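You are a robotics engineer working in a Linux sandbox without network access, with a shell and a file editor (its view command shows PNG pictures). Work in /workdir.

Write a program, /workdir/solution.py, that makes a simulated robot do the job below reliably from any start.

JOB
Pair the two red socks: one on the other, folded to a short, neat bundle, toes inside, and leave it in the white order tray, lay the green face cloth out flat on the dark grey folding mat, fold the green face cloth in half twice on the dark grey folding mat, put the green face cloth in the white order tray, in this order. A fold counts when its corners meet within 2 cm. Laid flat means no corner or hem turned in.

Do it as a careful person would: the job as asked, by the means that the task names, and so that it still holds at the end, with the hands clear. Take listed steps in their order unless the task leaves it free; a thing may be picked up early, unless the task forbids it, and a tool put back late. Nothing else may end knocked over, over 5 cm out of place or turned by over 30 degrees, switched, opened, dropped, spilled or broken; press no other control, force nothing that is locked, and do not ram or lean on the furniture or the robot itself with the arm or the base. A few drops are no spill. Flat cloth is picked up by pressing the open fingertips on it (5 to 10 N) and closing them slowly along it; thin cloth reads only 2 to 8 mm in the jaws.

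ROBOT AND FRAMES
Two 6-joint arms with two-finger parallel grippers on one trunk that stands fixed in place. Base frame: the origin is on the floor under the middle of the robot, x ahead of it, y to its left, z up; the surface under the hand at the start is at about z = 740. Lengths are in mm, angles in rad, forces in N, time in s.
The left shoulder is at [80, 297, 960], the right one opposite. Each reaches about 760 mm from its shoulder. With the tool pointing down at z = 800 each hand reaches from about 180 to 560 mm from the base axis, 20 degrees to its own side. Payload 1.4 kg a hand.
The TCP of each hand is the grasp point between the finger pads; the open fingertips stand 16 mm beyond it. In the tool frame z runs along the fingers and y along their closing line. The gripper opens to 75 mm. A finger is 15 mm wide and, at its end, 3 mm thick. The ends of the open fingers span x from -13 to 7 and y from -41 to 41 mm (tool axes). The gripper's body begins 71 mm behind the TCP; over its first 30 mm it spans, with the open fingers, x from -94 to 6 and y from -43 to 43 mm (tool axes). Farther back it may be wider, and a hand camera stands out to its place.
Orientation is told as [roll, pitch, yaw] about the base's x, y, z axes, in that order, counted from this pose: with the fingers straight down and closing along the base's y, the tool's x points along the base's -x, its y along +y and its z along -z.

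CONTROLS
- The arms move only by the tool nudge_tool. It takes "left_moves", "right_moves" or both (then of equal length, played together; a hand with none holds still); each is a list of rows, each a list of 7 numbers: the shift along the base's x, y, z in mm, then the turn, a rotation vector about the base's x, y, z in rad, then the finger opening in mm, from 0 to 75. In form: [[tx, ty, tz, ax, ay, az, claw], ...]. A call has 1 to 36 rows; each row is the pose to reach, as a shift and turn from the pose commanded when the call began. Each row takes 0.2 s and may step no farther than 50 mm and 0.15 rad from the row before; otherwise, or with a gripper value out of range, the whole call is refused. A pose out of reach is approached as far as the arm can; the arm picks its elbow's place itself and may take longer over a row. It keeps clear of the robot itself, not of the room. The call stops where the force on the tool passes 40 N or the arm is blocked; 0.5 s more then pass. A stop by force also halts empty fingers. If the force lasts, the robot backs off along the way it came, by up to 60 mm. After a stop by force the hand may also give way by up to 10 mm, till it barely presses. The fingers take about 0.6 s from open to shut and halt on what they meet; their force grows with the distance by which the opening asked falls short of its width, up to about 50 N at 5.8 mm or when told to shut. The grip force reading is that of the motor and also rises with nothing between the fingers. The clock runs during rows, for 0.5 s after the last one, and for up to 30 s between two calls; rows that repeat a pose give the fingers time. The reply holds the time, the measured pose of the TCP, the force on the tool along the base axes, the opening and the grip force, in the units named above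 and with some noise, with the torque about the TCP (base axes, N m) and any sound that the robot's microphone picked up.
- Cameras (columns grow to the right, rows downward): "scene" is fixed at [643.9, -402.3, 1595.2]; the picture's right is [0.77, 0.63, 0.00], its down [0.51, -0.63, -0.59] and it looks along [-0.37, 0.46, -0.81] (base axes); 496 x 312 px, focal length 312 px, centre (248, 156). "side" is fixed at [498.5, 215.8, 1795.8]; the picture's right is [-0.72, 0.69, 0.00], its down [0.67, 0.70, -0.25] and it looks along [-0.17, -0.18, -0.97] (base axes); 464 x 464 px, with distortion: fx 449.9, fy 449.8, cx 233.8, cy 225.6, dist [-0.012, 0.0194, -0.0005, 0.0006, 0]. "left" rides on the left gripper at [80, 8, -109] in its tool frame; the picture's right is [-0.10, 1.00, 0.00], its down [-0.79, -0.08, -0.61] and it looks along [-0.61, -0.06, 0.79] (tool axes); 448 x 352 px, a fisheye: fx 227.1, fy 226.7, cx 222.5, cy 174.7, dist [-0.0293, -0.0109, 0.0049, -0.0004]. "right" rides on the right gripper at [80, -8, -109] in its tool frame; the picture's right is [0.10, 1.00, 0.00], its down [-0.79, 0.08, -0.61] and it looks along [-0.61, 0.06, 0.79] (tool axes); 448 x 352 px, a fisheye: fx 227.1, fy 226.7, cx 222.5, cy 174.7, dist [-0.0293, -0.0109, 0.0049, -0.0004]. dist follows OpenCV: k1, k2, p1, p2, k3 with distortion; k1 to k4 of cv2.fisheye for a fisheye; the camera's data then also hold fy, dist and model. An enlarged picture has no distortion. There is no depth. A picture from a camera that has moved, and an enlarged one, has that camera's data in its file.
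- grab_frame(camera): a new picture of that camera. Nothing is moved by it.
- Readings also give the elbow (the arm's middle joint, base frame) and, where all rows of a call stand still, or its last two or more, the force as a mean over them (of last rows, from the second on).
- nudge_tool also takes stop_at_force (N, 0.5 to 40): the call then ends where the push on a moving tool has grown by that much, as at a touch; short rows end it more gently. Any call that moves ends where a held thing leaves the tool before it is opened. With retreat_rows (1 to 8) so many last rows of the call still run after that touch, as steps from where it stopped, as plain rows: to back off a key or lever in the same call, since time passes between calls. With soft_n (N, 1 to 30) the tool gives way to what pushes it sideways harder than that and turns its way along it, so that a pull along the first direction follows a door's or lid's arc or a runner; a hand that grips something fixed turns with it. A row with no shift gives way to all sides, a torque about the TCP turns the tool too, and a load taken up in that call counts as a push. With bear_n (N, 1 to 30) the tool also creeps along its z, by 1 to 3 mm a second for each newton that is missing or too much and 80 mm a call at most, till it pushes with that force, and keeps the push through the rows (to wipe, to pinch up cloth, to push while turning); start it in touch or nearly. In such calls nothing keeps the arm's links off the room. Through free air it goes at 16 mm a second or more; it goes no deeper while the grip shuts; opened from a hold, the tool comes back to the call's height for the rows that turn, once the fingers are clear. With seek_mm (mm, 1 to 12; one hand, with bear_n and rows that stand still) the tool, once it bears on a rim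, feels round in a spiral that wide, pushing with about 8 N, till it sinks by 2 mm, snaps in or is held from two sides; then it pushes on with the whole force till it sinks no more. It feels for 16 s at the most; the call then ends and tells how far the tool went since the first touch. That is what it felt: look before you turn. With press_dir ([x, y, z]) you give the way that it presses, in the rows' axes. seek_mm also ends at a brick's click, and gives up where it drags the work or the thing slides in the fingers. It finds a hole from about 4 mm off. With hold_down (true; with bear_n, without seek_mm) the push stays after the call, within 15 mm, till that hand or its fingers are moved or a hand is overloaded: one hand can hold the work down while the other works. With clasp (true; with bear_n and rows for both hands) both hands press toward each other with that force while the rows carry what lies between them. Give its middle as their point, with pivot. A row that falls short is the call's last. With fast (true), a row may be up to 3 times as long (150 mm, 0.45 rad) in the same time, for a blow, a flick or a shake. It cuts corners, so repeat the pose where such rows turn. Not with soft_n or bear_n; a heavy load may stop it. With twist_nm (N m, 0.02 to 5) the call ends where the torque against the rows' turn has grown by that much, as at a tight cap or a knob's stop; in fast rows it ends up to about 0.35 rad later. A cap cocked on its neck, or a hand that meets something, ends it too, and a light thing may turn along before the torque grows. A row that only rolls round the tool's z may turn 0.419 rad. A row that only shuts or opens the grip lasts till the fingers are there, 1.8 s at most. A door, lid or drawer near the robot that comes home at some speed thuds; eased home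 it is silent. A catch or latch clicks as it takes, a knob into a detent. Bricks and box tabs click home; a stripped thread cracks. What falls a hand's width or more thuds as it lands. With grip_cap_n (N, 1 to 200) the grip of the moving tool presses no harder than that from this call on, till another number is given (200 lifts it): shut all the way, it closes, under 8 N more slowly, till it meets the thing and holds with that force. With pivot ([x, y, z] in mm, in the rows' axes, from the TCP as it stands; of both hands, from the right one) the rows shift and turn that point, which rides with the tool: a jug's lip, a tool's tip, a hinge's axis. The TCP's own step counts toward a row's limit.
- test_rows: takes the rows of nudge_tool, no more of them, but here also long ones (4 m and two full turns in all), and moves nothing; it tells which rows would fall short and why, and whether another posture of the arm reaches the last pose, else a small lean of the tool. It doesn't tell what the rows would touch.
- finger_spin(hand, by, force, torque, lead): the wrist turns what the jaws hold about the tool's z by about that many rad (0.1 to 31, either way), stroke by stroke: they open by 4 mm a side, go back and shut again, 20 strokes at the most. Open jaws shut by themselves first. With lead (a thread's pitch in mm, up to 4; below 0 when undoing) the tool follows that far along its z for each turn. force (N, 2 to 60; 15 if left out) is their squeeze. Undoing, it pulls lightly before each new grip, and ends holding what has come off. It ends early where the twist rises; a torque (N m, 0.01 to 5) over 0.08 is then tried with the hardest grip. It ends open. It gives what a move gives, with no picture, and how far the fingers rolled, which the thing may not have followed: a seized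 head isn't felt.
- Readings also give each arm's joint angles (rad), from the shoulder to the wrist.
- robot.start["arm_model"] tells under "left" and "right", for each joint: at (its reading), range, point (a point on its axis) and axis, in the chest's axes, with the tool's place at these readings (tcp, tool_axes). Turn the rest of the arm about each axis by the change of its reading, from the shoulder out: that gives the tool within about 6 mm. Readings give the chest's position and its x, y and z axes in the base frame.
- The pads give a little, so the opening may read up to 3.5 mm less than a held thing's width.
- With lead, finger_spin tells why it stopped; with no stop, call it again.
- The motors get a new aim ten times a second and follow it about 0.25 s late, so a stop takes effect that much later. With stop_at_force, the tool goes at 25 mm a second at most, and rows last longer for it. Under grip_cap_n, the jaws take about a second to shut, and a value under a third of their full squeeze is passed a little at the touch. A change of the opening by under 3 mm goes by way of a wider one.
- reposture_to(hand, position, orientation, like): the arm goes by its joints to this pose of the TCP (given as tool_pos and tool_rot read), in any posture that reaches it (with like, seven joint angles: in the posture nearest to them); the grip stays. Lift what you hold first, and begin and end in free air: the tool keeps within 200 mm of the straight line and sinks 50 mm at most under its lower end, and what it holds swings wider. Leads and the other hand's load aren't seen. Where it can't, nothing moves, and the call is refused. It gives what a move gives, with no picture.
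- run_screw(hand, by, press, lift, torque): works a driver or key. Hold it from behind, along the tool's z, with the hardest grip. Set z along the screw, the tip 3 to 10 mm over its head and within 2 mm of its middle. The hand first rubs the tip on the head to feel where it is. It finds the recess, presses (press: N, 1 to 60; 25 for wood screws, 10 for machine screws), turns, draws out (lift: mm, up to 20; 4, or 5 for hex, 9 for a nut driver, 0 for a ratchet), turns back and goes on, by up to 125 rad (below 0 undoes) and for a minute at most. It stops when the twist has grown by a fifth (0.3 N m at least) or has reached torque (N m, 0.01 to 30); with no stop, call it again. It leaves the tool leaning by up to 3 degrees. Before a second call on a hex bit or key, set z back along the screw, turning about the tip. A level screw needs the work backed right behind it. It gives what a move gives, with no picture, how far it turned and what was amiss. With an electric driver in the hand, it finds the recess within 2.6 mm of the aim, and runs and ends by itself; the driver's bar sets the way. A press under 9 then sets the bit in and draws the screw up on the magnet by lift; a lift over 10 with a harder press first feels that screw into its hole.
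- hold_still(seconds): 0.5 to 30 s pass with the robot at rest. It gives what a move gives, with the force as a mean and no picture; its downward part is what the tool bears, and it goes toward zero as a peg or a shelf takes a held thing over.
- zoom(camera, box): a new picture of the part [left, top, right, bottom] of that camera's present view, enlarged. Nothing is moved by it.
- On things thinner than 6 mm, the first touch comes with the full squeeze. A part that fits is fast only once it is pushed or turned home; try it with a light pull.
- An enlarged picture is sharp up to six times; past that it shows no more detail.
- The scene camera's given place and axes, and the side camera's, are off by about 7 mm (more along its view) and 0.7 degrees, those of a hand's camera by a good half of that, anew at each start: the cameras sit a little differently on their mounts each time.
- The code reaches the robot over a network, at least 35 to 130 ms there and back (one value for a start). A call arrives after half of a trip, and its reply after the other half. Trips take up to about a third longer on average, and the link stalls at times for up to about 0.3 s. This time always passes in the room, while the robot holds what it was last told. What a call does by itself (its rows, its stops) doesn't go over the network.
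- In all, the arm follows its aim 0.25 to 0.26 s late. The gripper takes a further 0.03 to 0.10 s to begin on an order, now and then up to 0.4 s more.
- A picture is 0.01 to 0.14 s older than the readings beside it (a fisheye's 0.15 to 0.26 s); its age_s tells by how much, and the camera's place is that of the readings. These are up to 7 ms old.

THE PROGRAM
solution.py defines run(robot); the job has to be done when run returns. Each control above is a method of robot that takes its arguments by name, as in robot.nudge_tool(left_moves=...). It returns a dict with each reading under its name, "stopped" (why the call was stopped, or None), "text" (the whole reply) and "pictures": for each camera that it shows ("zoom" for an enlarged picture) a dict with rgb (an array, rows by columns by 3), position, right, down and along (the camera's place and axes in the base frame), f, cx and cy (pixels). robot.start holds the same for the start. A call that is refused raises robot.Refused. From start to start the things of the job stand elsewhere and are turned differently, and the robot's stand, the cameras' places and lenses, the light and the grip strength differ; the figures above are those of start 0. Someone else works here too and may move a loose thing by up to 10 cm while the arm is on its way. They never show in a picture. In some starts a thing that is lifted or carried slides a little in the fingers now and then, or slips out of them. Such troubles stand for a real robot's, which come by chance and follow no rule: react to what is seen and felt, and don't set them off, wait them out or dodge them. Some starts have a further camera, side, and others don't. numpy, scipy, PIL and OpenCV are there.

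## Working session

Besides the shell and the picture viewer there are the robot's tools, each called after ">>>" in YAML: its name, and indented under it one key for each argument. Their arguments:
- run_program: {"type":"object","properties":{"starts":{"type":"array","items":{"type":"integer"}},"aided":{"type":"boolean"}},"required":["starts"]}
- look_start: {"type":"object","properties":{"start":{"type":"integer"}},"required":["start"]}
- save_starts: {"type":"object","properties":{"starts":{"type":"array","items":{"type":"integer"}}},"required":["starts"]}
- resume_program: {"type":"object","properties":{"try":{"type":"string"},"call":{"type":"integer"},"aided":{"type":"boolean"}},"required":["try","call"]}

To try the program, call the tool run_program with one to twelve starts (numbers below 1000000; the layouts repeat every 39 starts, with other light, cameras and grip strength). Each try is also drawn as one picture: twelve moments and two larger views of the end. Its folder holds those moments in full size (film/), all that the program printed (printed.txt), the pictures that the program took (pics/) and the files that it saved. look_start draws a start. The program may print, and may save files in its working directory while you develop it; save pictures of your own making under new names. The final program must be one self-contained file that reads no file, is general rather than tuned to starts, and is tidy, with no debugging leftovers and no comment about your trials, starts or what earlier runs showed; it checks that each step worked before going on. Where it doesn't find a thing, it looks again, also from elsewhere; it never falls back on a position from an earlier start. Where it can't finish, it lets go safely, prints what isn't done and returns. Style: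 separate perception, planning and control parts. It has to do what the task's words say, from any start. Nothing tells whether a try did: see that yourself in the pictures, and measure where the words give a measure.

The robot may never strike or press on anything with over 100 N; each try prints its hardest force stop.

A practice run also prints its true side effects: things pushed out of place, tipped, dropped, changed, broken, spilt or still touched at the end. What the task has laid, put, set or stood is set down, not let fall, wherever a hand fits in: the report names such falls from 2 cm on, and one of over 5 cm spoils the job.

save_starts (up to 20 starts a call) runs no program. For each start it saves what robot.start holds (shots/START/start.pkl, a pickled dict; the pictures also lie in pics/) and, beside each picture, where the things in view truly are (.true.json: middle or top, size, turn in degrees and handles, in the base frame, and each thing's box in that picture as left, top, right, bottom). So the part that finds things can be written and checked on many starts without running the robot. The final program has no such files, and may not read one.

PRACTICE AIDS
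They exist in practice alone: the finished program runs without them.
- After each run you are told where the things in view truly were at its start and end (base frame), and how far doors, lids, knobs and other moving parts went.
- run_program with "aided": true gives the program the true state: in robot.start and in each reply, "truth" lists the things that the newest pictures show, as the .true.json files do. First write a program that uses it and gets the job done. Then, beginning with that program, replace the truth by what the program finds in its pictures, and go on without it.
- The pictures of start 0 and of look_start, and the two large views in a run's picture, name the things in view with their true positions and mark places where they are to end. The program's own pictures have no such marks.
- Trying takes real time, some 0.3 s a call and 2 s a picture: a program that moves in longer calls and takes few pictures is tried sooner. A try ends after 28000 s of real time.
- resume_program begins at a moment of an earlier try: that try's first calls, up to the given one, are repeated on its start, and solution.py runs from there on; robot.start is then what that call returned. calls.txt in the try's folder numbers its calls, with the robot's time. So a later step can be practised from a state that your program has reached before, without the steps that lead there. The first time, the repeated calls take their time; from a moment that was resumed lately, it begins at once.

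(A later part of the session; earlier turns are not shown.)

```bash
cd /workdir && cat src/p6_job.py
```

```text
# ======================================================================================
# Control: manoeuvres with fabric
# ======================================================================================

HANGING = 1060.0        # height of the fingertips at which the cloth or a sock hangs free

# Paths for laying down what hangs from a hand: how far ahead of their goal and how far above it the fingertips pass,
# in lengths of the thing, and the share of their tilt that they have there. The stiff folded cloth is held upright
# and already moves as it touches down, so that its far end trails and does not curl under.
LIMP = ((1, 0.9, 1), (0.25, 0.17, 1), (0, 0, 1))
STIFF = ((1.14, 1.13, 0), (0.77, 0.91, 0), (0.41, 0.58, 0.2), (0.16, 0.26, 0.65), (0, 0, 1))


class Handling:
    """Carries out plans. Each manoeuvre begins and ends with parked hands, or raises a Setback."""

    def __init__(self, body, eyes):
        self.body, self.eyes = body, eyes

    def _take_edges(self, sight, plan, staying=0.0):
        """The inner finger stays on the fabric while the outer one scoops the edge up against it.

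        The edges are lifted a little, and put back unless all their layers have come along.
        Returns how far from their planned points on the fabric the fingers hold it. They slide along the edge
        a little as they close; staying is the share of that by which the fabric does not follow them.
        """
        body, span = self.body, plan.style.depth + plan.style.margin
        outs = {hand: unit(tip_pose(grip).R[:2, 1]) for hand, grip in plan.first.items()}
        outs = {hand: out * np.sign(out @ plan.edges[hand].out) for hand, out in outs.items()}
        grips = {hand: grip._replace(p=grip.p + level(outs[hand]) * span / 2) for hand, grip in plan.first.items()}
        body.hover(grips, span)
        grips = self.eyes.recheck(sight, grips)
        body.touch(grips)
        touched = {hand: body.arms[hand].tip.p for hand in outs}
        body.pinch({hand: -out * (span / 2 + plan.style.lead) for hand, out in outs.items()})
        taken = {hand: body.arms[hand].tip.p for hand in outs}
        body.move({hand: [Way(taken[hand] - 6 * level(out) + 28 * UP)] for hand, out in outs.items()}, speed=100, rest=1)
        if not all(body.holds(hand, plan.style.thick) for hand in outs):
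            self._leave_edges(plan._replace(goals=plan.edges),
                              {hand: taken[hand] + 8 * level(out) + 12 * UP for hand, out in outs.items()}, 1)
            raise Setback("the fabric is not in the fingers")
        slid = {hand: left_of(out) * ((taken[hand] - touched[hand])[:2] @ left_of(out)) for hand, out in outs.items()}
        return {hand: (touched[hand] - grip.p)[:2] + staying * slid[hand] for hand, grip in grips.items()}

    def _leave_edges(self, plan, targets, tries=3):
        """Sets the edges down, opens with the lower finger still and draws the fingers out along themselves."""
        body, ways = self.body, {}
        body.close_in(targets, tries)
        for hand in targets:
            aim, out = body.arms[hand].aim, level(plan.goals[hand].out)
            p = aim.p + 3 * UP - 15 * aim.R[:, 1] * np.sign(aim.R[:, 1] @ out) * min(1, 2 * plan.style.back)
            ways[hand] = [Way(p, gap=30), Way(p + 10 * out - 15 * aim.R[:, 2]), Way(p + 10 * out - 50 * aim.R[:, 2])]
        body.move(ways, speed=[80, 150, 150])
        body.park(list(targets))

    def fold(self, sight, plan, staying=0.0):
        """Leads the edges over an arch to their goals; where the fingers took them a little off, so they are left."""
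        targets, arches = {}, {}
        for hand, miss in self._take_edges(sight, plan, staying).items():
            out, onward = plan.edges[hand].out, plan.goals[hand].out
            first, last = plan.first[hand], plan.last[hand]
            targets[hand] = last.p + level((miss @ out) * onward - (miss @ left_of(out)) * left_of(onward))
            first = first._replace(p=first.p + level(miss))
            top = length(targets[hand] - first.p) / 2 - plan.style.sag
            arches[hand] = [Way(*pose) for pose in arch(first, last._replace(p=targets[hand] + 8 * UP), top)[1:]]
        self.body.move(arches, speed=[120] + [150] * 4 + [120] * 2, rest=1)
        self._leave_edges(plan, targets)

    def fold_cloth(self, sight, plan):
        """Folds true: each hand first looks at its goal from the posture in which it will set the edge down."""
        self.body.hover(plan.last, 40, 60)
        self.fold(sight, plan._replace(last=self.eyes.aimed(sight, plan.last)), 0.8)

    def drag(self, sight, plan):
        """Draws the fabric along the bench by one point of its edge."""
        (hand, first), (last,) = *plan.first.items(), plan.last.values()
        way = unit(last.p - first.p)
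        self._take_edges(sight, plan)
        self.body.move({hand: [Way(first.p + 30 * way + 50 * UP), Way(last.p - 30 * way + 30 * UP, tip_pose(last).R),
                               Way(last.p + 4 * UP)]}, speed=[200, 200, 120], rest=1)
        self._leave_edges(plan, {hand: last.p}, 1)

    def stack(self, sight, plan, bulge):
        """Lays a sock on the other. Its heel hangs down, so it touches first and trails toward the bulge."""
        body, hang = self.body, ((sight.points - np.mean([grip.p[:2] for grip in plan.first.values()], 0)) @ bulge).max()
        misses = self._take_edges(sight, plan)
        targets = {hand: plan.last[hand].p + level(misses[hand]) for hand in HANDS}
        body.move({hand: [Way(plan.first[hand].p + level(bulge) * 0.4 * hang + UP * (hang + 25))]
                   + [Way(targets[hand] + level(bulge) * aside * hang + UP * (up * hang + 6), tip_pose(plan.last[hand]).R)
                      for aside, up in ((0.9, 1.05), (0.8, 0.65), (0.3, 0.2), (0, 0))] for hand in HANDS},
                  speed=[150, 150, 100, 100, 100], rest=1)
        self._leave_edges(plan, targets)

    def lay_out(self, sight, plan):
        """Hangs the cloth up by two corners, pulls the hem between them straight and lays it down toward the robot."""
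        body = self.body
        self._take_edges(sight, plan)
        middle, ahead = (plan.last["left"].p + plan.last["right"].p) / 2, -level(plan.goals["left"].out)

        def half_span():
            return length(body.arms["left"].tip.p - body.arms["right"].tip.p) / 2

        def point(hand, forward, z):
            aside = SIDE[hand] * half - max(0, half - 128)      # a long hem gives way from the tray
            return at_height(middle + forward * ahead + aside * np.cross(UP, ahead), z)

        half = min(half_span(), 120) - 6
        raised = {hand: tip_pose(grip._replace(tilt=tilted(-ahead[:2], 0.6))).R for hand, grip in plan.last.items()}
        body.move({hand: [Way(plan.first[hand].p + 60 * UP), Way(point(hand, 250, HANGING), raised[hand])] for hand in HANDS})
        while half < 200:
            half += 12
            body.move({hand: [Way(point(hand, 250, HANGING))] for hand in HANDS}, speed=80, rest=1)
            if half - half_span() > 9:
                half = half_span() + 3
                break
        body.check_hold(HANDS)
        body.move({hand: [Way(point(hand, 380, HANGING - 20))] for hand in HANDS}, speed=150, rest=3)
        targets = {hand: point(hand, 0, plan.style.height) for hand in HANDS}
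        body.move({hand: [Way(point(hand, 70, 775), tip_pose(plan.last[hand]).R), Way(targets[hand] + 4 * UP)] for hand in HANDS},
                  speed=[170, 100], rest=1)
        self._leave_edges(plan, targets)

    def _hang_up(self, sight, plan, hang, path):
        """Lifts a thing by one edge till it hangs, and brings it over the beginning of the path."""
        (hand, first), (last,) = *plan.first.items(), plan.last.values()
        inward, ahead = level(sight.centre - first.p[:2]), -level(plan.goals[hand].out)
        over, (on, _, share) = MAT_Z + TRAY_HEIGHT + hang + 35, path[0]
        self._take_edges(sight, plan)
        self.body.move({hand: [Way(first.p + inward + 0.8 * hang * UP, less_tilted(first, share)),
                               Way(at_height(first.p + 1.6 * inward, over)),
                               Way(at_height(last.p + on * hang * ahead, over), less_tilted(last, share))]},
                       speed=130, rest=1)

    def _lay_down(self, plan, hang, path, shift=0.0):
        """Lowers a hanging thing on its far end and lays it down from there."""
        (hand, last), = plan.last.items()
        target, ahead = last.p + shift, -level(plan.goals[hand].out)
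        ways = [Way(target + hang * (on * ahead + up * UP) + 8 * UP, less_tilted(last, share)) for on, up, share in path]
        self.body.move({hand: [Way(at_height(ways[0].p, self.body.arms[hand].aim.p[2]))] + ways}, speed=110, rest=1)
        self._leave_edges(plan, {hand: target})

    def spread(self, sight, plan):
        """Hangs a sock or the cloth up by one point, so that it falls open, and lays it down at full length."""
        self._hang_up(sight, plan, SOCK_LENGTH - 40, LIMP)
        self._lay_down(plan, SOCK_LENGTH - 40, LIMP)

    def stow(self, sight, plan, path):
        """Carries a folded thing, hanging by one side, to the tray, which may have been moved meanwhile."""
        (hand, first), = plan.first.items()
        hang = ((first.p[:2] - sight.points) @ plan.edges[hand].out).max()
        self._hang_up(sight, plan, hang, path)
        self._lay_down(plan, hang, path, self.eyes.tray_shift())


# ======================================================================================
# The job
# ======================================================================================

class Job:
    """Each step looks at the bench, says whether its work is done and, if not, makes one move toward it."""

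    def __init__(self, robot):
        self.body = Body(robot)
        self.space = self.body.space
        self.eyes = Eyes(self.body)
        self.handling = Handling(self.body, self.eyes)
        self.chance = np.random.default_rng(0)
        self.setbacks = 0           # moves in a row that went wrong; after a few, the work on that thing begins anew
        self.sock_folds = None      # once the socks are paired, the number of folds made in them
        self.cuffward = None        # and the way from their toes to their cuffs
        self.socks_stowed = False
        self.folds = None           # once the cloth has lain flat, the number of folds seen in it
        self.spine = None           # and the side on which its second crease lies, or is to lie
        self.survey = None          # the tray as it stood when the cloth's place was chosen, that place and its cost
        self.lenience = 0.5         # how much more awkward than there the folds may be where the cloth has come to lie
        self.set_down = 0           # how often the thing that was folded last has been set down in the tray
        self.held_side = None       # and the side by which it was brought there

    @property
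    def mat(self):
        return self.body.calibration.mat

    def do(self):
        self.keep_at(self.prepare, 3)
        self.keep_at(self.sock_step, 24)
        self.eyes.mat()
        self.keep_at(self.cloth_step, 36)
        self.socks_stowed = all(map(self.in_tray, self.eyes.find(red_mask, "the socks", MAT_Z + 13)))
        if not self.socks_stowed:
            self.keep_at(self.sock_step, 12)

    def undone(self):
        steps = {"pair the socks, fold them and leave them in the tray": self.socks_stowed,
                 "lay the face cloth out flat": self.folds is not None,
                 "fold the face cloth in half twice": self.folds == 2,
                 "put the face cloth in the tray": self.folds == 2 and self.set_down > 0}
        return [step for step, done in steps.items() if not done]

    def keep_at(self, step, moves):
        for _ in range(moves):
            try:
                if step():
                    return
                self.setbacks = 0
            except Setback as setback:
                self.setbacks += 1
                if isinstance(setback, Blocked):
                    self.space.caution = min(self.space.caution + 5, 18)
                self.body.let_go()
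        raise Unfinished(f"a step did not work in {moves} moves")

    def prepare(self):
        self.body.park()
        self.eyes.calibrate()
        return True

    def feasible(self, plan):
        return np.isfinite(plan.cost) and self.setbacks < 4

    @staticmethod
    def carry_out(manoeuvre, sight, plan):
        if np.isinf(plan.cost):
            raise Setback("there is no way to reach it")
        manoeuvre(sight, plan)

    def in_tray(self, sight):
        return np.percentile(self.space.tray.margin(sight.points), 1) > -4

    def side_to_take(self, sight, side):
        """The side by which a folded thing is taken: on the tray, the one by which it was brought."""
        return side if self.held_side is None or self.space.tray.margin(sight.centre) < 0 else self.held_side

    def is_stowed(self, sight, plan, neat=True):
        """A thing that fell into the tray or lies untidily there is laid down once more, if it can be taken."""
        return self.in_tray(sight) and (self.set_down >= (1 if neat else 2) or not self.feasible(plan))

    def stow(self, sight, plan, path):
        (_, self.held_side, _), = plan.goals.values()
        self.handling.stow(sight, plan, path)
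        self.set_down += 1

    def sock_step(self):
        self.eyes.tray()
        sights = self.eyes.find(red_mask, "the socks", MAT_Z + 6 + 3.5 * (self.sock_folds or 0))
        together = len(sights) == 1 and self.sock_folds is not None
        if together:
            sight = sights[0] = self.eyes.from_above(sights[0])
            if self.sock_folds > 0 and is_bundle(sight):
                self.sock_folds = 2
                plan = plan_bundle(self.space, sight, self.side_to_take(sight, -self.cuffward))
                self.socks_stowed = self.is_stowed(sight, plan)
                if self.socks_stowed or self.feasible(plan):
                    return self.socks_stowed or self.stow(sight, plan, LIMP)
            elif self.fold_socks(sight, read_sock(sight, self.cuffward)):
                return False
        self.sock_folds, self.cuffward = 0 if together else None, None
        socks = [read_sock(sight) for sight in sights]
        if len(socks) == 2 and all(map(is_flat_sock, sights, socks)):
            plan, lower = plan_stack(self.space, socks)
            if self.feasible(plan):
                self.sock_folds, self.cuffward = 0, unit(lower.cuff - lower.toe)
                return self.handling.stack(sights[socks[0] is lower], plan, lower.bulge)
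        return self.sort_socks(sights, socks)

    def fold_socks(self, sight, pair):
        """Makes the next fold, of the toes first and then of the cuffs. Says whether the pair lay fit for one."""
        if is_pair(sight, pair, 0):
            self.sock_folds, plan, far = 0, plan_toe_fold(self.space, pair), pair.cuff
        elif self.cuffward is not None and self.sock_folds < 2 and is_pair(sight, pair, 1):
            self.sock_folds, plan, far = 1, plan_cuff_fold(self.space, pair), pair.at(0.45 * pair.size)[0]
        else:
            return False
        if not self.feasible(plan):
            return False
        self.cuffward, self.set_down = unit(far - pair.toe), 0
        self.handling.fold(sight, plan)
        self.sock_folds += 1
        return True

    def sort_socks(self, sights, socks):
        """Lays out anew the sock that lies worst."""
        def neatness(k):
            lie = (socks[k].cuff[1] - socks[k].toe[1]) / 600
            return is_flat_sock(sights[k], socks[k]) + lie + self.chance.normal(0, 0.1)

        k = min(range(len(socks)), key=neatness)
        others = np.concatenate([sight.points[::20] for sight in sights if len(sights) == 1 or sight is not sights[k]])
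        plan = plan_spread(self.space, sights[k], socks[k], others, self.mat, self.chance)
        return self.carry_out(self.handling.spread, sights[k], plan)

    def cloth_step(self):
        tray = self.eyes.tray()
        if self.survey is None or length(tray.centre - self.survey[0].centre) > 12:
            self.survey = (tray, *cloth_place(self.space, self.mat))
        _, place, ease = self.survey
        sight = self.eyes.find(green_mask, "the face cloth", MAT_Z + 2 + 2.5 * (self.folds or 0))[0]
        if self.folds is not None or sight.area > 0.85 * CLOTH_SIDE ** 2:
            sight = self.eyes.from_above(sight)
        corners = four_corners(sight.outline)
        on_mat = self.mat.margin(corners).min() > min(0, self.mat.margin(place.corners).min()) - 7
        if is_folded(sight, corners, 0) and on_mat:
            plan, self.spine = plan_folds(self.space, corners)
            if self.feasible(plan) and plan.cost < ease + self.lenience:
                self.folds = self.set_down = 0
                return self.handling.fold_cloth(sight, plan)
            self.lenience += 0.4
        elif self.folds in (0, 1) and is_folded(sight, corners, 1):
            self.folds, plan = 1, plan_second_fold(self.space, corners, self.spine)
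            if self.feasible(plan):
                return self.handling.fold_cloth(sight, plan)
        elif self.folds in (1, 2) and is_folded(sight, corners, 2, 14 * (self.folds == 2)):
            self.folds, plan = 2, plan_packet(self.space, corners, self.side_to_take(sight, self.spine))
            if self.is_stowed(sight, plan, is_folded(sight, corners, 2)):
                return True
            if self.feasible(plan):
                return self.stow(sight, plan, STIFF)
        doubled, self.folds = self.folds is not None and sight.area < 0.62 * CLOTH_SIDE ** 2, None
        return self.open_out(sight, place, doubled)

    def open_out(self, sight, place, doubled):
        """Makes one move toward a cloth that lies flat on its place."""
        in_tray = self.space.tray.margin(sight.points).max() > 0
        if not in_tray and length(sight.centre - place.centre) > 170:
            return self.carry_out(self.handling.drag, sight, plan_drag(self.space, sight, place, self.chance))
        if not in_tray and not doubled and sight.area > self.chance.uniform(0.3, 0.5) * CLOTH_SIDE ** 2:
            plan = plan_lift(self.space, sight, place, self.chance)
            if self.feasible(plan):
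                return self.handling.lay_out(sight, plan)
        return self.carry_out(self.handling.spread, sight, plan_shake_out(self.space, sight, place, self.chance))


def run(robot):
    job = Job(robot)
    try:
        job.do()
    except (Unfinished, robot.Refused) as reason:
        job.body.let_go()
        print(f"Stopped: {reason}. Not done: {'; '.join(job.undone())}.")
    else:
        print("Done: the socks and the face cloth are folded and in the tray.")
```

```bash
cd /workdir && cat src/p0_head.py
```

```text
"""Pairs two socks, lays out and folds a face cloth, and puts both in the order tray.

Lengths are in mm and angles in rad, in the robot's base frame.
"""
from collections import namedtuple
from contextlib import suppress
from itertools import combinations, permutations, product

import cv2
import numpy as np
from scipy import ndimage, sparse
from scipy.optimize import least_squares
from scipy.sparse.csgraph import dijkstra
from scipy.spatial import cKDTree
from scipy.spatial.transform import Rotation

HANDS = ("left", "right")
SIDE = {"left": 1.0, "right": -1.0}
MAT_Z = 742.0                       # height of the work surface
MAT_SIZE = (390.0, 330.0)
TRAY_HEIGHT = 40.0
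TRAY_SIZE = (340.0, 210.0)
TRAY_WALL = 6.0
CLOTH_SIDE = 278.0
SOCK_LENGTH = 308.0
SOCK_WIDTH = 62.0
THINNEST = 1.2                      # the jaws read more than this with any fabric in them
TIP = np.array([3.0, 0.0, 16.0])    # middle between the fingertips, in the tool frame
UP = np.array([0.0, 0.0, 1.0])


class Unfinished(Exception):
    """A step of the job could not be done."""


class Setback(Exception):
    """A manoeuvre went wrong; it can be tried again after a new look."""


class OutOfReach(Setback):
    """An arm has fallen short of a pose."""


class Blocked(Setback):
    """A hand has met something hard."""


# ======================================================================================
# Geometry
# ======================================================================================

Pose = namedtuple("Pose", "p R")


def turn(vector):
    vector = np.asarray(vector, float)
    if vector.ndim == 1:
        return cv2.Rodrigues(vector)[0]
    return Rotation.from_rotvec(vector.reshape(-1, 3)).as_matrix().reshape(vector.shape + (3,))


def turn_vector(matrix):
    return Rotation.from_matrix(matrix).as_rotvec()


def length(v):
    return np.linalg.norm(v, axis=-1)


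def dot(a, b):
    return (a * b).sum(-1)


def unit(v):
    return v / (np.linalg.norm(v, axis=-1, keepdims=True) + 1e-9)


def heading(v):
    return np.arctan2(v[..., 1], v[..., 0])


def direction(angle):
    return np.stack([np.cos(angle), np.sin(angle)], -1)


def left_of(v):
    return np.stack([-v[..., 1], v[..., 0]], -1)


def turned(v, angle):
    return np.cos(angle) * v + np.sin(angle) * left_of(v)


def wrap(angle, period=2 * np.pi):
    return (angle + period / 2) % period - period / 2


def at_height(xy, z):
    xy = np.asarray(xy, float)[..., :2]
    return np.concatenate([xy, np.full(xy.shape[:-1] + (1,), float(z))], -1)


def level(xy):
    return at_height(xy, 0)


def tool_at(tip):
    """The TCP's pose for a pose of the fingertips."""
    return Pose(tip.p - tip.R @ TIP, tip.R)


def tool_axes(yaw, lean=0.0):
    """Tool turned by yaw about the vertical, its fingers leaning that way; the closing line is level."""
    return turn(np.multiply.outer(yaw, UP)) @ turn(np.multiply.outer(lean, [0, -1, 0])) @ np.diag([-1.0, 1.0, -1.0])


class Rect(namedtuple("Rect", "x y yaw long wide")):
    """A rectangle on the table."""

    @property
    def centre(self):
        return np.array([self.x, self.y])

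    @property
    def axes(self):
        return np.array([direction(self.yaw), direction(self.yaw + np.pi / 2)])

    @property
    def corners(self):
        signs = np.array([[-1, -1], [1, -1], [1, 1], [-1, 1]])
        return self.centre + (signs * [self.long / 2, self.wide / 2]) @ self.axes

    def margin(self, points):
        """How far inside the rectangle the points lie."""
        local = (np.asarray(points)[..., :2] - self.centre) @ self.axes.T
        return (np.array([self.long, self.wide]) / 2 - np.abs(local)).min(-1)

    @staticmethod
    def around(points):
        (x, y), (a, b), degrees = cv2.minAreaRect(np.asarray(points, np.float32))
        yaw = np.radians(degrees) + (np.pi / 2 if b > a else 0)
        return Rect(x, y, wrap(yaw, np.pi), max(a, b), min(a, b))


class View:
    """A picture with the camera that took it."""

    def __init__(self, picture):
        self.rgb = picture["rgb"]
        self.position = np.array(picture["position"], float)
        u, _, v = np.linalg.svd([picture["right"], picture["down"], picture["along"]])
        self.axes = u @ v
        self.focal = np.array([picture["f"], picture.get("fy", picture["f"])])
        self.middle = np.array([picture["cx"], picture["cy"]]) - 0.5
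        self.dist = picture.get("dist")
        self.fisheye = picture.get("model") == "fisheye"

    def placed(self, position, axes):
        view = View.__new__(View)
        view.__dict__.update(self.__dict__, position=position, axes=axes)
        return view

    def _distort(self, xy):
        if self.dist is None:
            return xy
        r2 = (xy ** 2).sum(-1, keepdims=True)
        if self.fisheye:
            return xy * (1 + r2 * np.polyval(self.dist[::-1], r2))
        k1, k2, p1, p2, k3 = self.dist
        cross = 2 * xy[..., :1] * xy[..., 1:]
        return xy * (1 + r2 * (k1 + r2 * (k2 + r2 * k3))) + cross * [p1, p2] + (r2 + 2 * xy ** 2) * [p2, p1]

    def pixels(self, points):
        q = (np.asarray(points, float) - self.position) @ self.axes.T
        if self.fisheye:
            xy = unit(q[..., :2]) * np.arctan2(length(q[..., :2]), q[..., 2])[..., None]
        else:
            xy = q[..., :2] / np.maximum(q[..., 2:], 1e-3)
        return self._distort(xy) * self.focal + self.middle

    def rays(self, pixels):
        seen = (np.asarray(pixels, float) - self.middle) / self.focal
        xy = seen
        for _ in range(0 if self.dist is None else 6):
            xy = xy + seen - self._distort(xy)
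        if self.fisheye:
            angle = length(xy)[..., None]
            return np.concatenate([unit(xy) * np.sin(angle), np.cos(angle)], -1) @ self.axes
        return unit(np.concatenate([xy, np.ones_like(xy[..., :1])], -1)) @ self.axes

    def on_plane(self, pixels, z):
        rays = self.rays(pixels)
        return (self.position + rays * (z - self.position[2]) / rays[..., 2:])[..., :2]

    def sample(self, image, points):
        """Values of an image of this view at points in space; NaN outside the picture."""
        uv = self.pixels(points)
        return ndimage.map_coordinates(np.asarray(image, np.float32), [uv[..., 1], uv[..., 0]],
                                       order=1, cval=np.nan)


class Grid:
    """A square-celled map of a part of the table; columns run along x and rows along y."""

    def __init__(self, low, high, cell):
        self.low, self.cell = np.asarray(low, float), cell
        self.xy = np.stack(np.meshgrid(np.arange(low[0], high[0], cell), np.arange(low[1], high[1], cell)), -1)

    def warp(self, view, z):
        uv = view.pixels(at_height(self.xy, z)).astype(np.float32)
        return cv2.remap(view.rgb, uv[..., 0], uv[..., 1], cv2.INTER_LINEAR)

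    def place(self, cells):
        return self.low + np.asarray(cells, float) * self.cell

    def cells(self, xy):
        return (np.asarray(xy, float)[..., :2] - self.low) / self.cell

    def outline(self, mask):
        """The outer contour of a mask's largest part, anticlockwise."""
        contours, _ = cv2.findContours(mask.astype(np.uint8), cv2.RETR_EXTERNAL, cv2.CHAIN_APPROX_NONE)
        contour = max(contours, key=cv2.contourArea)
        return self.place(contour[::1 if cv2.contourArea(contour, True) > 0 else -1, 0])


class Kinematics:
    """An arm: a swing, three pitch joints, a sideways wrist joint and a roll. Poses may be stacked."""

    # Balls that cover the fingers, the gripper and its camera (tool frame), then the wrist and the forearm.
    GRIPPER = np.array([[-6, 0, -20], [-22, 30, -92], [-22, -30, -92], [-74, 32, -92], [-74, -32, -92],
                        [-44, 0, -140], [35, 0, -125], [92, 0, -122]])
    RADII = np.array([24, 28, 28, 30, 30, 32, 14, 16, 36, 38, 40, 40, 40, 40])

    def __init__(self, model, chest):
        used = [i for i, axis in enumerate(model["axis"]) if length(np.array(axis)) > 0.5]
        points = np.array(model["point"])[used] + chest
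        R = Rotation.from_matrix(np.array(model["tool_axes"]).T).as_matrix()
        knuckle = points[5] + R[:, 2] * ((points[4] - points[5]) @ R[:, 2])
        self.base = at_height(points[0], points[1, 2])
        self.shoulder = length(points[1] - self.base)
        self.links = length(np.diff([*points[1:4], knuckle], axis=0))
        self.knuckle = R.T @ (knuckle - model["tcp"] - chest)
        rest = self._bends(np.array([*points[1:4], knuckle]), unit(points[1] - self.base))
        self.limits = (np.array(model["range"]) - np.array(model["at"])[:, None])[used[1:4]] + rest[:, None]
        self.most_roll = model["range"][used[5]][1]
        self.shift = np.zeros(3)        # of the true wrist from where it is read

    @staticmethod
    def _bends(joints, out):
        links = np.diff(joints, axis=-2)
        return wrap(np.diff(np.arctan2(-links[..., 2], dot(links, out[..., None, :])), axis=-1, prepend=0))

    def _elbow_slack(self, span, out, as_read):
        """How much more the elbow may straighten. Near full stretch, true or as read, the readings are worthless."""
        error, (upper, fore, _) = dot(out, self.shift), self.links
        span = span + np.maximum(0.2 * error, -1.5 * error) + as_read * error
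        return np.arccos(np.clip((span ** 2 - upper ** 2 - fore ** 2) / (2 * upper * fore), -1, 1)) - 0.2

    def solve(self, tool, as_read=False):
        """The places of shoulder, elbow, wrist and knuckle, the least angle to a pitch limit, and the roll."""
        knuckle, fingers = tool.p + tool.R @ self.knuckle, tool.R[..., 2]
        out = unit((knuckle - self.base) * [1, 1, 0])
        across = np.cross(UP, out)
        link = unit(fingers - dot(fingers, across)[..., None] * across)
        shoulder, wrist = self.base + self.shoulder * out, knuckle - self.links[2] * link
        span, way = length(wrist - shoulder)[..., None], unit(wrist - shoulder)
        along = (span ** 2 + self.links[0] ** 2 - self.links[1] ** 2) / (2 * span)
        elbow = shoulder + along * way + np.sqrt(np.maximum(self.links[0] ** 2 - along ** 2, 0)) * np.cross(way, across)
        joints = np.stack([shoulder, elbow, wrist, knuckle], -2)
        bends = self._bends(joints, out)
        slack = np.minimum(bends - self.limits[:, 0], self.limits[:, 1] - bends).min(-1)
        slack = np.minimum(slack, self._elbow_slack(span[..., 0], out, as_read))
        back = np.cross(across, link)
        return joints, slack, np.arctan2(-dot(back, tool.R[..., 1]), dot(back, tool.R[..., 0]))

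    def jacobian(self, tool):
        joints = self.solve(tool)[0]
        across = unit(np.cross(UP, joints[0] - self.base))
        axes = np.array([UP, across, across, across, unit(np.cross(across, tool.R[:, 2])), tool.R[:, 2]])
        return np.vstack([np.cross(axes, tool.p - np.array([self.base, *joints, joints[3]])).T, axes.T])

    def balls(self, tool):
        joints = self.solve(tool)[0]
        shoulder, elbow, wrist, knuckle = np.moveaxis(joints, -2, 0)
        motor = knuckle + 85 * unit(np.cross(tool.R[..., 2], np.cross(UP, shoulder - self.base)))
        arm = np.stack([motor] + [wrist + share * (elbow - wrist) for share in np.linspace(0, 1, 5)], -2)
        return np.concatenate([tool.p[..., None, :] + self.GRIPPER @ np.swapaxes(tool.R, -1, -2), arm], -2)
```

```bash
cd /workdir && cat src/p2_socks.py src/p3_cloth.py src/p3_eyes.py
```

```text
# ======================================================================================
# Perception: socks
# ======================================================================================

class Sock(namedtuple("Sock", "toe heel cuff width points")):
    """A sock lying flat: its middle line from the toe by the heel to the cuff, and the points it covers."""

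    @property
    def foot(self):
        return length(self.heel - self.toe)

    @property
    def size(self):
        return self.foot + length(self.cuff - self.heel)

    @property
    def bulge(self):
        """The way in which the heel stands out."""
        aside = left_of(unit(self.cuff - self.toe))
        return aside * np.sign(aside @ (self.heel - self.toe))

    def at(self, s):
        """The point so far from the toe, and the way to the cuff there."""
        way = unit(self.heel - self.toe) if s < self.foot else unit(self.cuff - self.heel)
        return self.heel + (s - self.foot) * way, way


def read_sock(sight, cuffward=None):
    """Fits a bent middle line to a strip. Its cuff is the end that lies cuffward or, that unknown, the blunter one."""
    points, cell = sight.grid.xy[::2, ::2][sight.mask[::2, ::2]], 2 * sight.grid.cell
    pairs = cKDTree(points).query_pairs(2.3 * cell, output_type="ndarray")
    graph = sparse.coo_matrix((length(points[pairs[:, 0]] - points[pairs[:, 1]]), pairs.T), (len(points),) * 2)
    far = dijkstra(graph, False, 0)
    for _ in range(2):
        near, far = far, dijkstra(graph, False, np.where(np.isfinite(far), far, 0).argmax())
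    share = near / (near + far)
    ends = []
    for half in (share, 1 - share):
        outer, inner = (points[(half > low) & (half < low + 0.12)].mean(0) for low in (0.14, 0.28))
        way, limb = unit(outer - inner), points[half < 0.42]
        for _ in range(3):
            along, across = (limb - outer) @ way, (limb - outer) @ left_of(way)
            stations = along.max() - np.linspace(0.12, 0.34, 12) * far[np.isfinite(far)].max()
            slices = [across[np.abs(along - s) < 3] for s in stations]
            known = [(s, (c.min() + c.max()) / 2, np.ptp(c)) for s, c in zip(stations, slices) if len(c)]
            s, middle, width = np.transpose(known)
            slope, offset = np.polyfit(s, middle, 1)
            outer, way = outer + offset * left_of(way), unit(way + slope * left_of(way))
        along = (limb - outer) @ way
        reach = np.percentile(along, 99.5)
        ends.append(((along > reach - 14).sum() if cuffward is None else way @ cuffward, outer + reach * way, way, np.median(width) + cell))
    (_, toe, toe_way, width), (_, cuff, cuff_way, _) = sorted(ends, key=lambda end: end[0])
    heel = points[np.abs(share - 0.5) < 0.03].mean(0)
    if abs(toe_way @ left_of(cuff_way)) > 0.3:
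        crossing = toe + toe_way * np.linalg.solve(np.c_[toe_way, -cuff_way], cuff - toe)[0]
        heel = crossing if length(crossing - heel) < 45 else heel
    return Sock(toe, heel, cuff, width, points)


def is_flat_sock(sight, sock):
    return abs(sock.size / SOCK_LENGTH - 1) < 0.1 and 0.7 < sight.area / (SOCK_LENGTH * SOCK_WIDTH) < 1.15


def is_pair(sight, pair, folds):
    """Whether one sock lies on the other all along: at full length or, after a fold, with the toes turned in."""
    shortest, longest = (0.87, 1.12) if folds == 0 else (0.56, 0.8)
    return shortest < pair.size / SOCK_LENGTH < longest and sight.area < SOCK_WIDTH * (pair.size + 70)


def is_bundle(sight):
    return Rect.around(sight.outline).long < 138 and sight.area < 0.57 * SOCK_LENGTH * SOCK_WIDTH


# ======================================================================================
# Perception: the face cloth
# ======================================================================================

Corner = namedtuple("Corner", "p inward angle score")


def evenly(outline, step=1.0):
    """A closed outline, smoothed a little and sampled at equal steps."""
    points = ndimage.gaussian_filter1d(outline, 1.2, axis=0, mode="wrap")
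    points = np.vstack([points, points[:1]])
    along = np.r_[0, np.cumsum(length(np.diff(points, axis=0)))]
    return np.stack([np.interp(np.arange(0, along[-1], step), along, values) for values in points.T], -1)


def find_corners(outline):
    """The outline's outward bends, each scored by how much it looks like a corner of the cloth."""
    def bend(reach):
        return wrap(heading(np.roll(outline, -reach, 0) - outline) - heading(outline - np.roll(outline, reach, 0)))

    sharp = bend(8) + bend(18)
    corners = []
    for peak in np.nonzero((sharp == ndimage.maximum_filter1d(sharp, 25, mode="wrap")) & (sharp > 0.9))[0]:
        lines, runs = [], []
        for sign in (-1, 1):
            side = outline[(peak + sign * np.arange(4, 150)) % len(outline)]
            way = np.linalg.svd(side[:24] - side[:24].mean(0))[2][0]
            way = way * np.sign(way @ (side[23] - side[0]))
            astray = np.abs((side - side[:24].mean(0)) @ left_of(way)) > 1.5 + 0.08 * np.arange(len(side))
            lines.append((side[:24].mean(0), way))
            runs.append(astray.argmax() if astray.any() else len(side))
        (a, way_a), (b, way_b) = lines
        angle = np.arccos(np.clip(way_a @ way_b, -1, 1))
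        point, blunt = outline[peak], 10.0
        if 0.3 < angle < 2.6:
            crossing = a + way_a * np.linalg.solve(np.c_[way_a, -way_b], b - a)[0]
            blunt = length(crossing - point)
            point = crossing if blunt < 6 else point
        score = np.exp(-((angle - np.pi / 2) / 0.4) ** 2 - (max(blunt - 2.5, 0) / 3) ** 2)
        corners.append(Corner(point, unit(way_a + way_b), angle, score * np.prod(1 - np.exp(-np.array(runs) / 35))))
    return corners


class Sight:
    """One thing as a picture shows it, mapped onto the plane that it lies in."""

    def __init__(self, grid, top, mask, z, colour):
        self.grid, self.top, self.mask, self.z, self.colour = grid, top, ndimage.binary_fill_holes(mask), z, colour
        self.alike = (self.mask | colour(top)).astype(np.float32)
        self.outline = evenly(grid.outline(self.mask))
        self.points = grid.xy[self.mask]
        self.centre = self.points.mean(0)
        self.area = len(self.points) * grid.cell ** 2

    def covers(self, xy):
        """Whether the thing, or another of its colour, covers the points."""
        columns, rows = np.moveaxis(self.grid.cells(xy), -1, 0)
        return ndimage.map_coordinates(self.alike, [rows, columns], order=1)

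    def rim(self, way):
        """The point of the outline that lies the given way from the centre."""
        return self.outline[(unit(self.outline - self.centre) @ way).argmax()]

    def shade(self):
        """Brightness against its surroundings within the thing, as a log ratio; creases show dark."""
        inside = cv2.erode(self.mask.astype(np.uint8), np.ones((7, 7))).astype(np.float32)
        light = np.log(colours(self.top, 1.0)[2])
        around = cv2.GaussianBlur(light * inside, (0, 0), 14) / (cv2.GaussianBlur(inside, (0, 0), 14) + 1e-6)
        return (light - around) * inside


def four_corners(outline):
    """The four-sided figure that the outline's straight sides make, anticlockwise from the near right."""
    corners = Rect.around(outline).corners
    corners = np.roll(corners, -np.argmin(unit(corners - np.roll(corners, -1, 0))[:, 0]), 0)
    for _ in range(2):
        ends = []
        for a, b in zip(corners, np.roll(corners, -1, 0)):
            way = unit(b - a)
            along, aside = (outline - a) @ way, (outline - a) @ left_of(way)
            side = (np.abs(aside) < 25) & (along > 15) & (along < length(b - a) - 15)
            if side.sum() < 10:
                return corners
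            slope, offset = np.polyfit(along[side], aside[side], 1)
            ends.append((a + offset * left_of(way), way + slope * left_of(way)))
        corners = np.array([p + u * np.linalg.solve(np.c_[u, -v], q - p)[0]
                            for (p, u), (q, v) in zip(ends, ends[-1:] + ends[:-1])])
    return corners


def is_folded(sight, corners, folds, slack=0.0):
    """Whether the cloth lies smooth, in the shape that it has after so many true folds."""
    sides = length(corners - np.roll(corners, -1, 0))
    cut_off = cKDTree(sight.outline).query(corners)[0].max()
    if folds == 0:
        return sides.min() > 265 and np.ptp(sides) < 13 and cut_off < 10 and (sight.shade() < -0.08).sum() < 900
    deep, wide = sides[::2], sides[1::2]
    if folds == 1:
        return 128 < deep.min() and deep.max() < 150 and 265 < wide.min() and wide.max() < 305 and cut_off < 18
    return 134 - slack < sides.min() and sides.max() < 164 + slack / 4 and cut_off < 15 + slack


def drift(view, sight, point, reach=27):
    """How far from the sight a hand's picture shows the thing around a point, and the share that still differs."""
    grid = Grid(point[:2] - 90, point[:2] + 90, 1.5)
    top = grid.warp(view, sight.z)
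    seen = sight.colour(top)
    known = (length(grid.xy - point[:2]) < 85) & (view.pixels(at_height(grid.xy, sight.z))[..., 1] < 150)
    known &= top.max(2) > 0
    xy, seen = grid.xy[known], seen[known]

    def differs(shift):
        return np.abs(sight.covers(xy - shift) - seen).mean()

    best = np.zeros(2)
    for step in (reach / 3, reach / 9, reach / 27):
        best = min((best + step * np.array(s) for s in product(range(-2, 3), repeat=2)),
                   key=lambda shift: differs(shift) + 4e-5 * shift @ shift)
    return best, differs(best)


# ======================================================================================
# Perception: looking for things
# ======================================================================================

LOOKOUTS = (("left", (270, 60, 1030)), ("right", (270, -220, 1030)), ("left", (270, 340, 1030)))


def box_points(low, high, height=0.0):
    return np.array(list(product((low[0], high[0]), (low[1], high[1]), (MAT_Z, MAT_Z + height))))


class Eyes:
    """Finds things on the bench: with the fixed cameras and, failing that, with a raised hand's camera."""

    def __init__(self, body):
        self.body = body
        self.doubted = False

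    def _views(self):
        for camera in self.body.fixed:
            yield camera, self.body.picture(camera)
        for hand, place in LOOKOUTS:
            with suppress(Setback):
                self.body.move({hand: [Way(place, tool_axes(0.0, 0.25))]}, rest=4)
            view = self.body.picture(hand)
            self.body.park([hand])
            yield hand, view

    def calibrate(self):
        """Finds the mat and measures the cameras' and the hands' errors against it."""
        body, shots = self.body, []
        mat = next(filter(None, (find_mat(view) for _, view in self._views())), None)
        if mat is None:
            raise Unfinished("the folding mat was not found")
        for camera in body.fixed:
            view = body.raw_close_up(camera, box_points(mat.corners.min(0) - 30, mat.corners.max(0) + 30))
            shots.append(Shot(camera, view))
        for ahead, aside, z, yaw, lean in ((-70, 150, 930, -0.3, 0.2), (-70, 160, 825, -0.8, 0.0),
                                           (-40, 130, 825, 0.5, 0.1), (90, 140, 830, -0.3, 0.5)):
            ways = {}
            for hand, arm in body.arms.items():
                reach = mat.centre + [ahead, aside * SIDE[hand]] - arm.chain.base[:2]
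                place = arm.chain.base[:2] + unit(reach) * min(length(reach), 460 + 200 * lean)
                ways[hand] = [Way(at_height(place, z), tool_axes(yaw * SIDE[hand], lean))]
            with suppress(Setback):
                body.move(ways, rest=4)
            for hand, arm in body.arms.items():
                view = body.raw_picture(hand)
                tips = find_fingertips(view, arm.read, arm.opening)
                shots.append(Shot(hand, view, arm.read, arm.jacobian, tips, arm.opening))
        calibration = Calibration(body.plain, body.space.chains, mat)
        calibration.fit(shots)
        body.use(calibration)
        body.park()

    def mat(self):
        """Looks for the mat again, in case it has been moved; it lies bare."""
        seen = find_mat(self.body.picture(self.body.fixed[0]))
        if seen and length(seen.centre - self.body.calibration.mat.centre) > 20:
            self.body.calibration.mat = seen

    def tray(self):
        """Finds the tray; the hands are empty."""
        for _, view in self._views():
            tray = find_tray(view, self.body.space.tray)
            if tray:
                self.body.space.tray = tray
                return tray
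        raise Unfinished("the order tray was not found")

    def tray_shift(self):
        """How far the tray has been moved since it was last seen; the hands may be at work."""
        last = self.body.space.tray
        tray = find_tray(self.body.picture(self.body.fixed[0]), last)
        if tray is None or length(tray.centre - last.centre) < 12:
            return np.zeros(3)
        self.body.space.tray = tray
        return level(tray.centre - last.centre)

    def find(self, colour, name, z):
        """The Sights of the things of a colour, largest first, mapped at the height z."""
        coarse = Grid(BENCH.low, BENCH.xy[-1, -1], 3.0)
        for camera, view in self._views():
            found = parts(colour(coarse.warp(view, z)), 400)
            if found:
                points = coarse.xy[np.any(found, 0)]
                low, high = points.min(0) - 25, points.max(0) + 25
                if camera not in HANDS:
                    view = self.body.close_up(camera, box_points(low, high, 15))
                grid = Grid(low, high, 1.0)
                top = grid.warp(view, z)
                found = parts(opened(colour(top), 3), 3000)
                if found:
                    return [Sight(grid, top, mask, z, colour) for mask in found]
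        raise Unfinished(f"{name} could not be found")

    def from_above(self, sight):
        """The same thing as a hand's camera shows it from above, where nothing hides or distorts its outline."""
        body, (hand, pose) = self.body, self.body.space.lookout(sight.outline)
        grid = Grid(sight.outline.min(0) - 30, sight.outline.max(0) + 30, 1.0)
        body.move({hand: [Way(at_height(pose.p, max(pose.p[2], 920)), pose.R), Way(*pose)]}, speed=240, rest=3)
        wide = body.picture(hand)
        close = body.close_up(hand, at_height(sight.outline + 22 * unit(sight.outline - sight.centre), MAT_Z), wide)
        body.park([hand])
        top = grid.warp(squared_up(close, wide, body.calibration.mat), sight.z)
        found = parts(opened(sight.colour(top), 3), 0.5 * sight.area)
        if not found:
            raise Setback("the fabric is not where it was")
        return Sight(grid, top, found[0], sight.z, sight.colour)

    def aimed(self, sight, grips):
        """The grips, corrected by what each hovering hand sees, where that is plain."""
        drifts = {hand: drift(self.body.picture(hand), sight, grip.p) for hand, grip in grips.items()}
        return {hand: grips[hand]._replace(p=grips[hand].p + level(shift) * (differs < 0.07 and length(shift) < 16))
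                for hand, (shift, differs) in drifts.items()}

    def recheck(self, sight, grips):
        """The grips, corrected by what each hovering hand sees. A thing that has been moved is looked for anew."""
        drifts = {hand: drift(self.body.picture(hand), sight, grip.p) for hand, grip in grips.items()}
        self.doubted = not self.doubted and any(differs > 0.12 or length(shift) > 22 for shift, differs in drifts.values())
        if self.doubted:
            raise Setback("the fabric is not where it was")
        return {hand: grips[hand]._replace(p=grips[hand].p + level(shift) * (differs < 0.07))
                for hand, (shift, differs) in drifts.items()}
```

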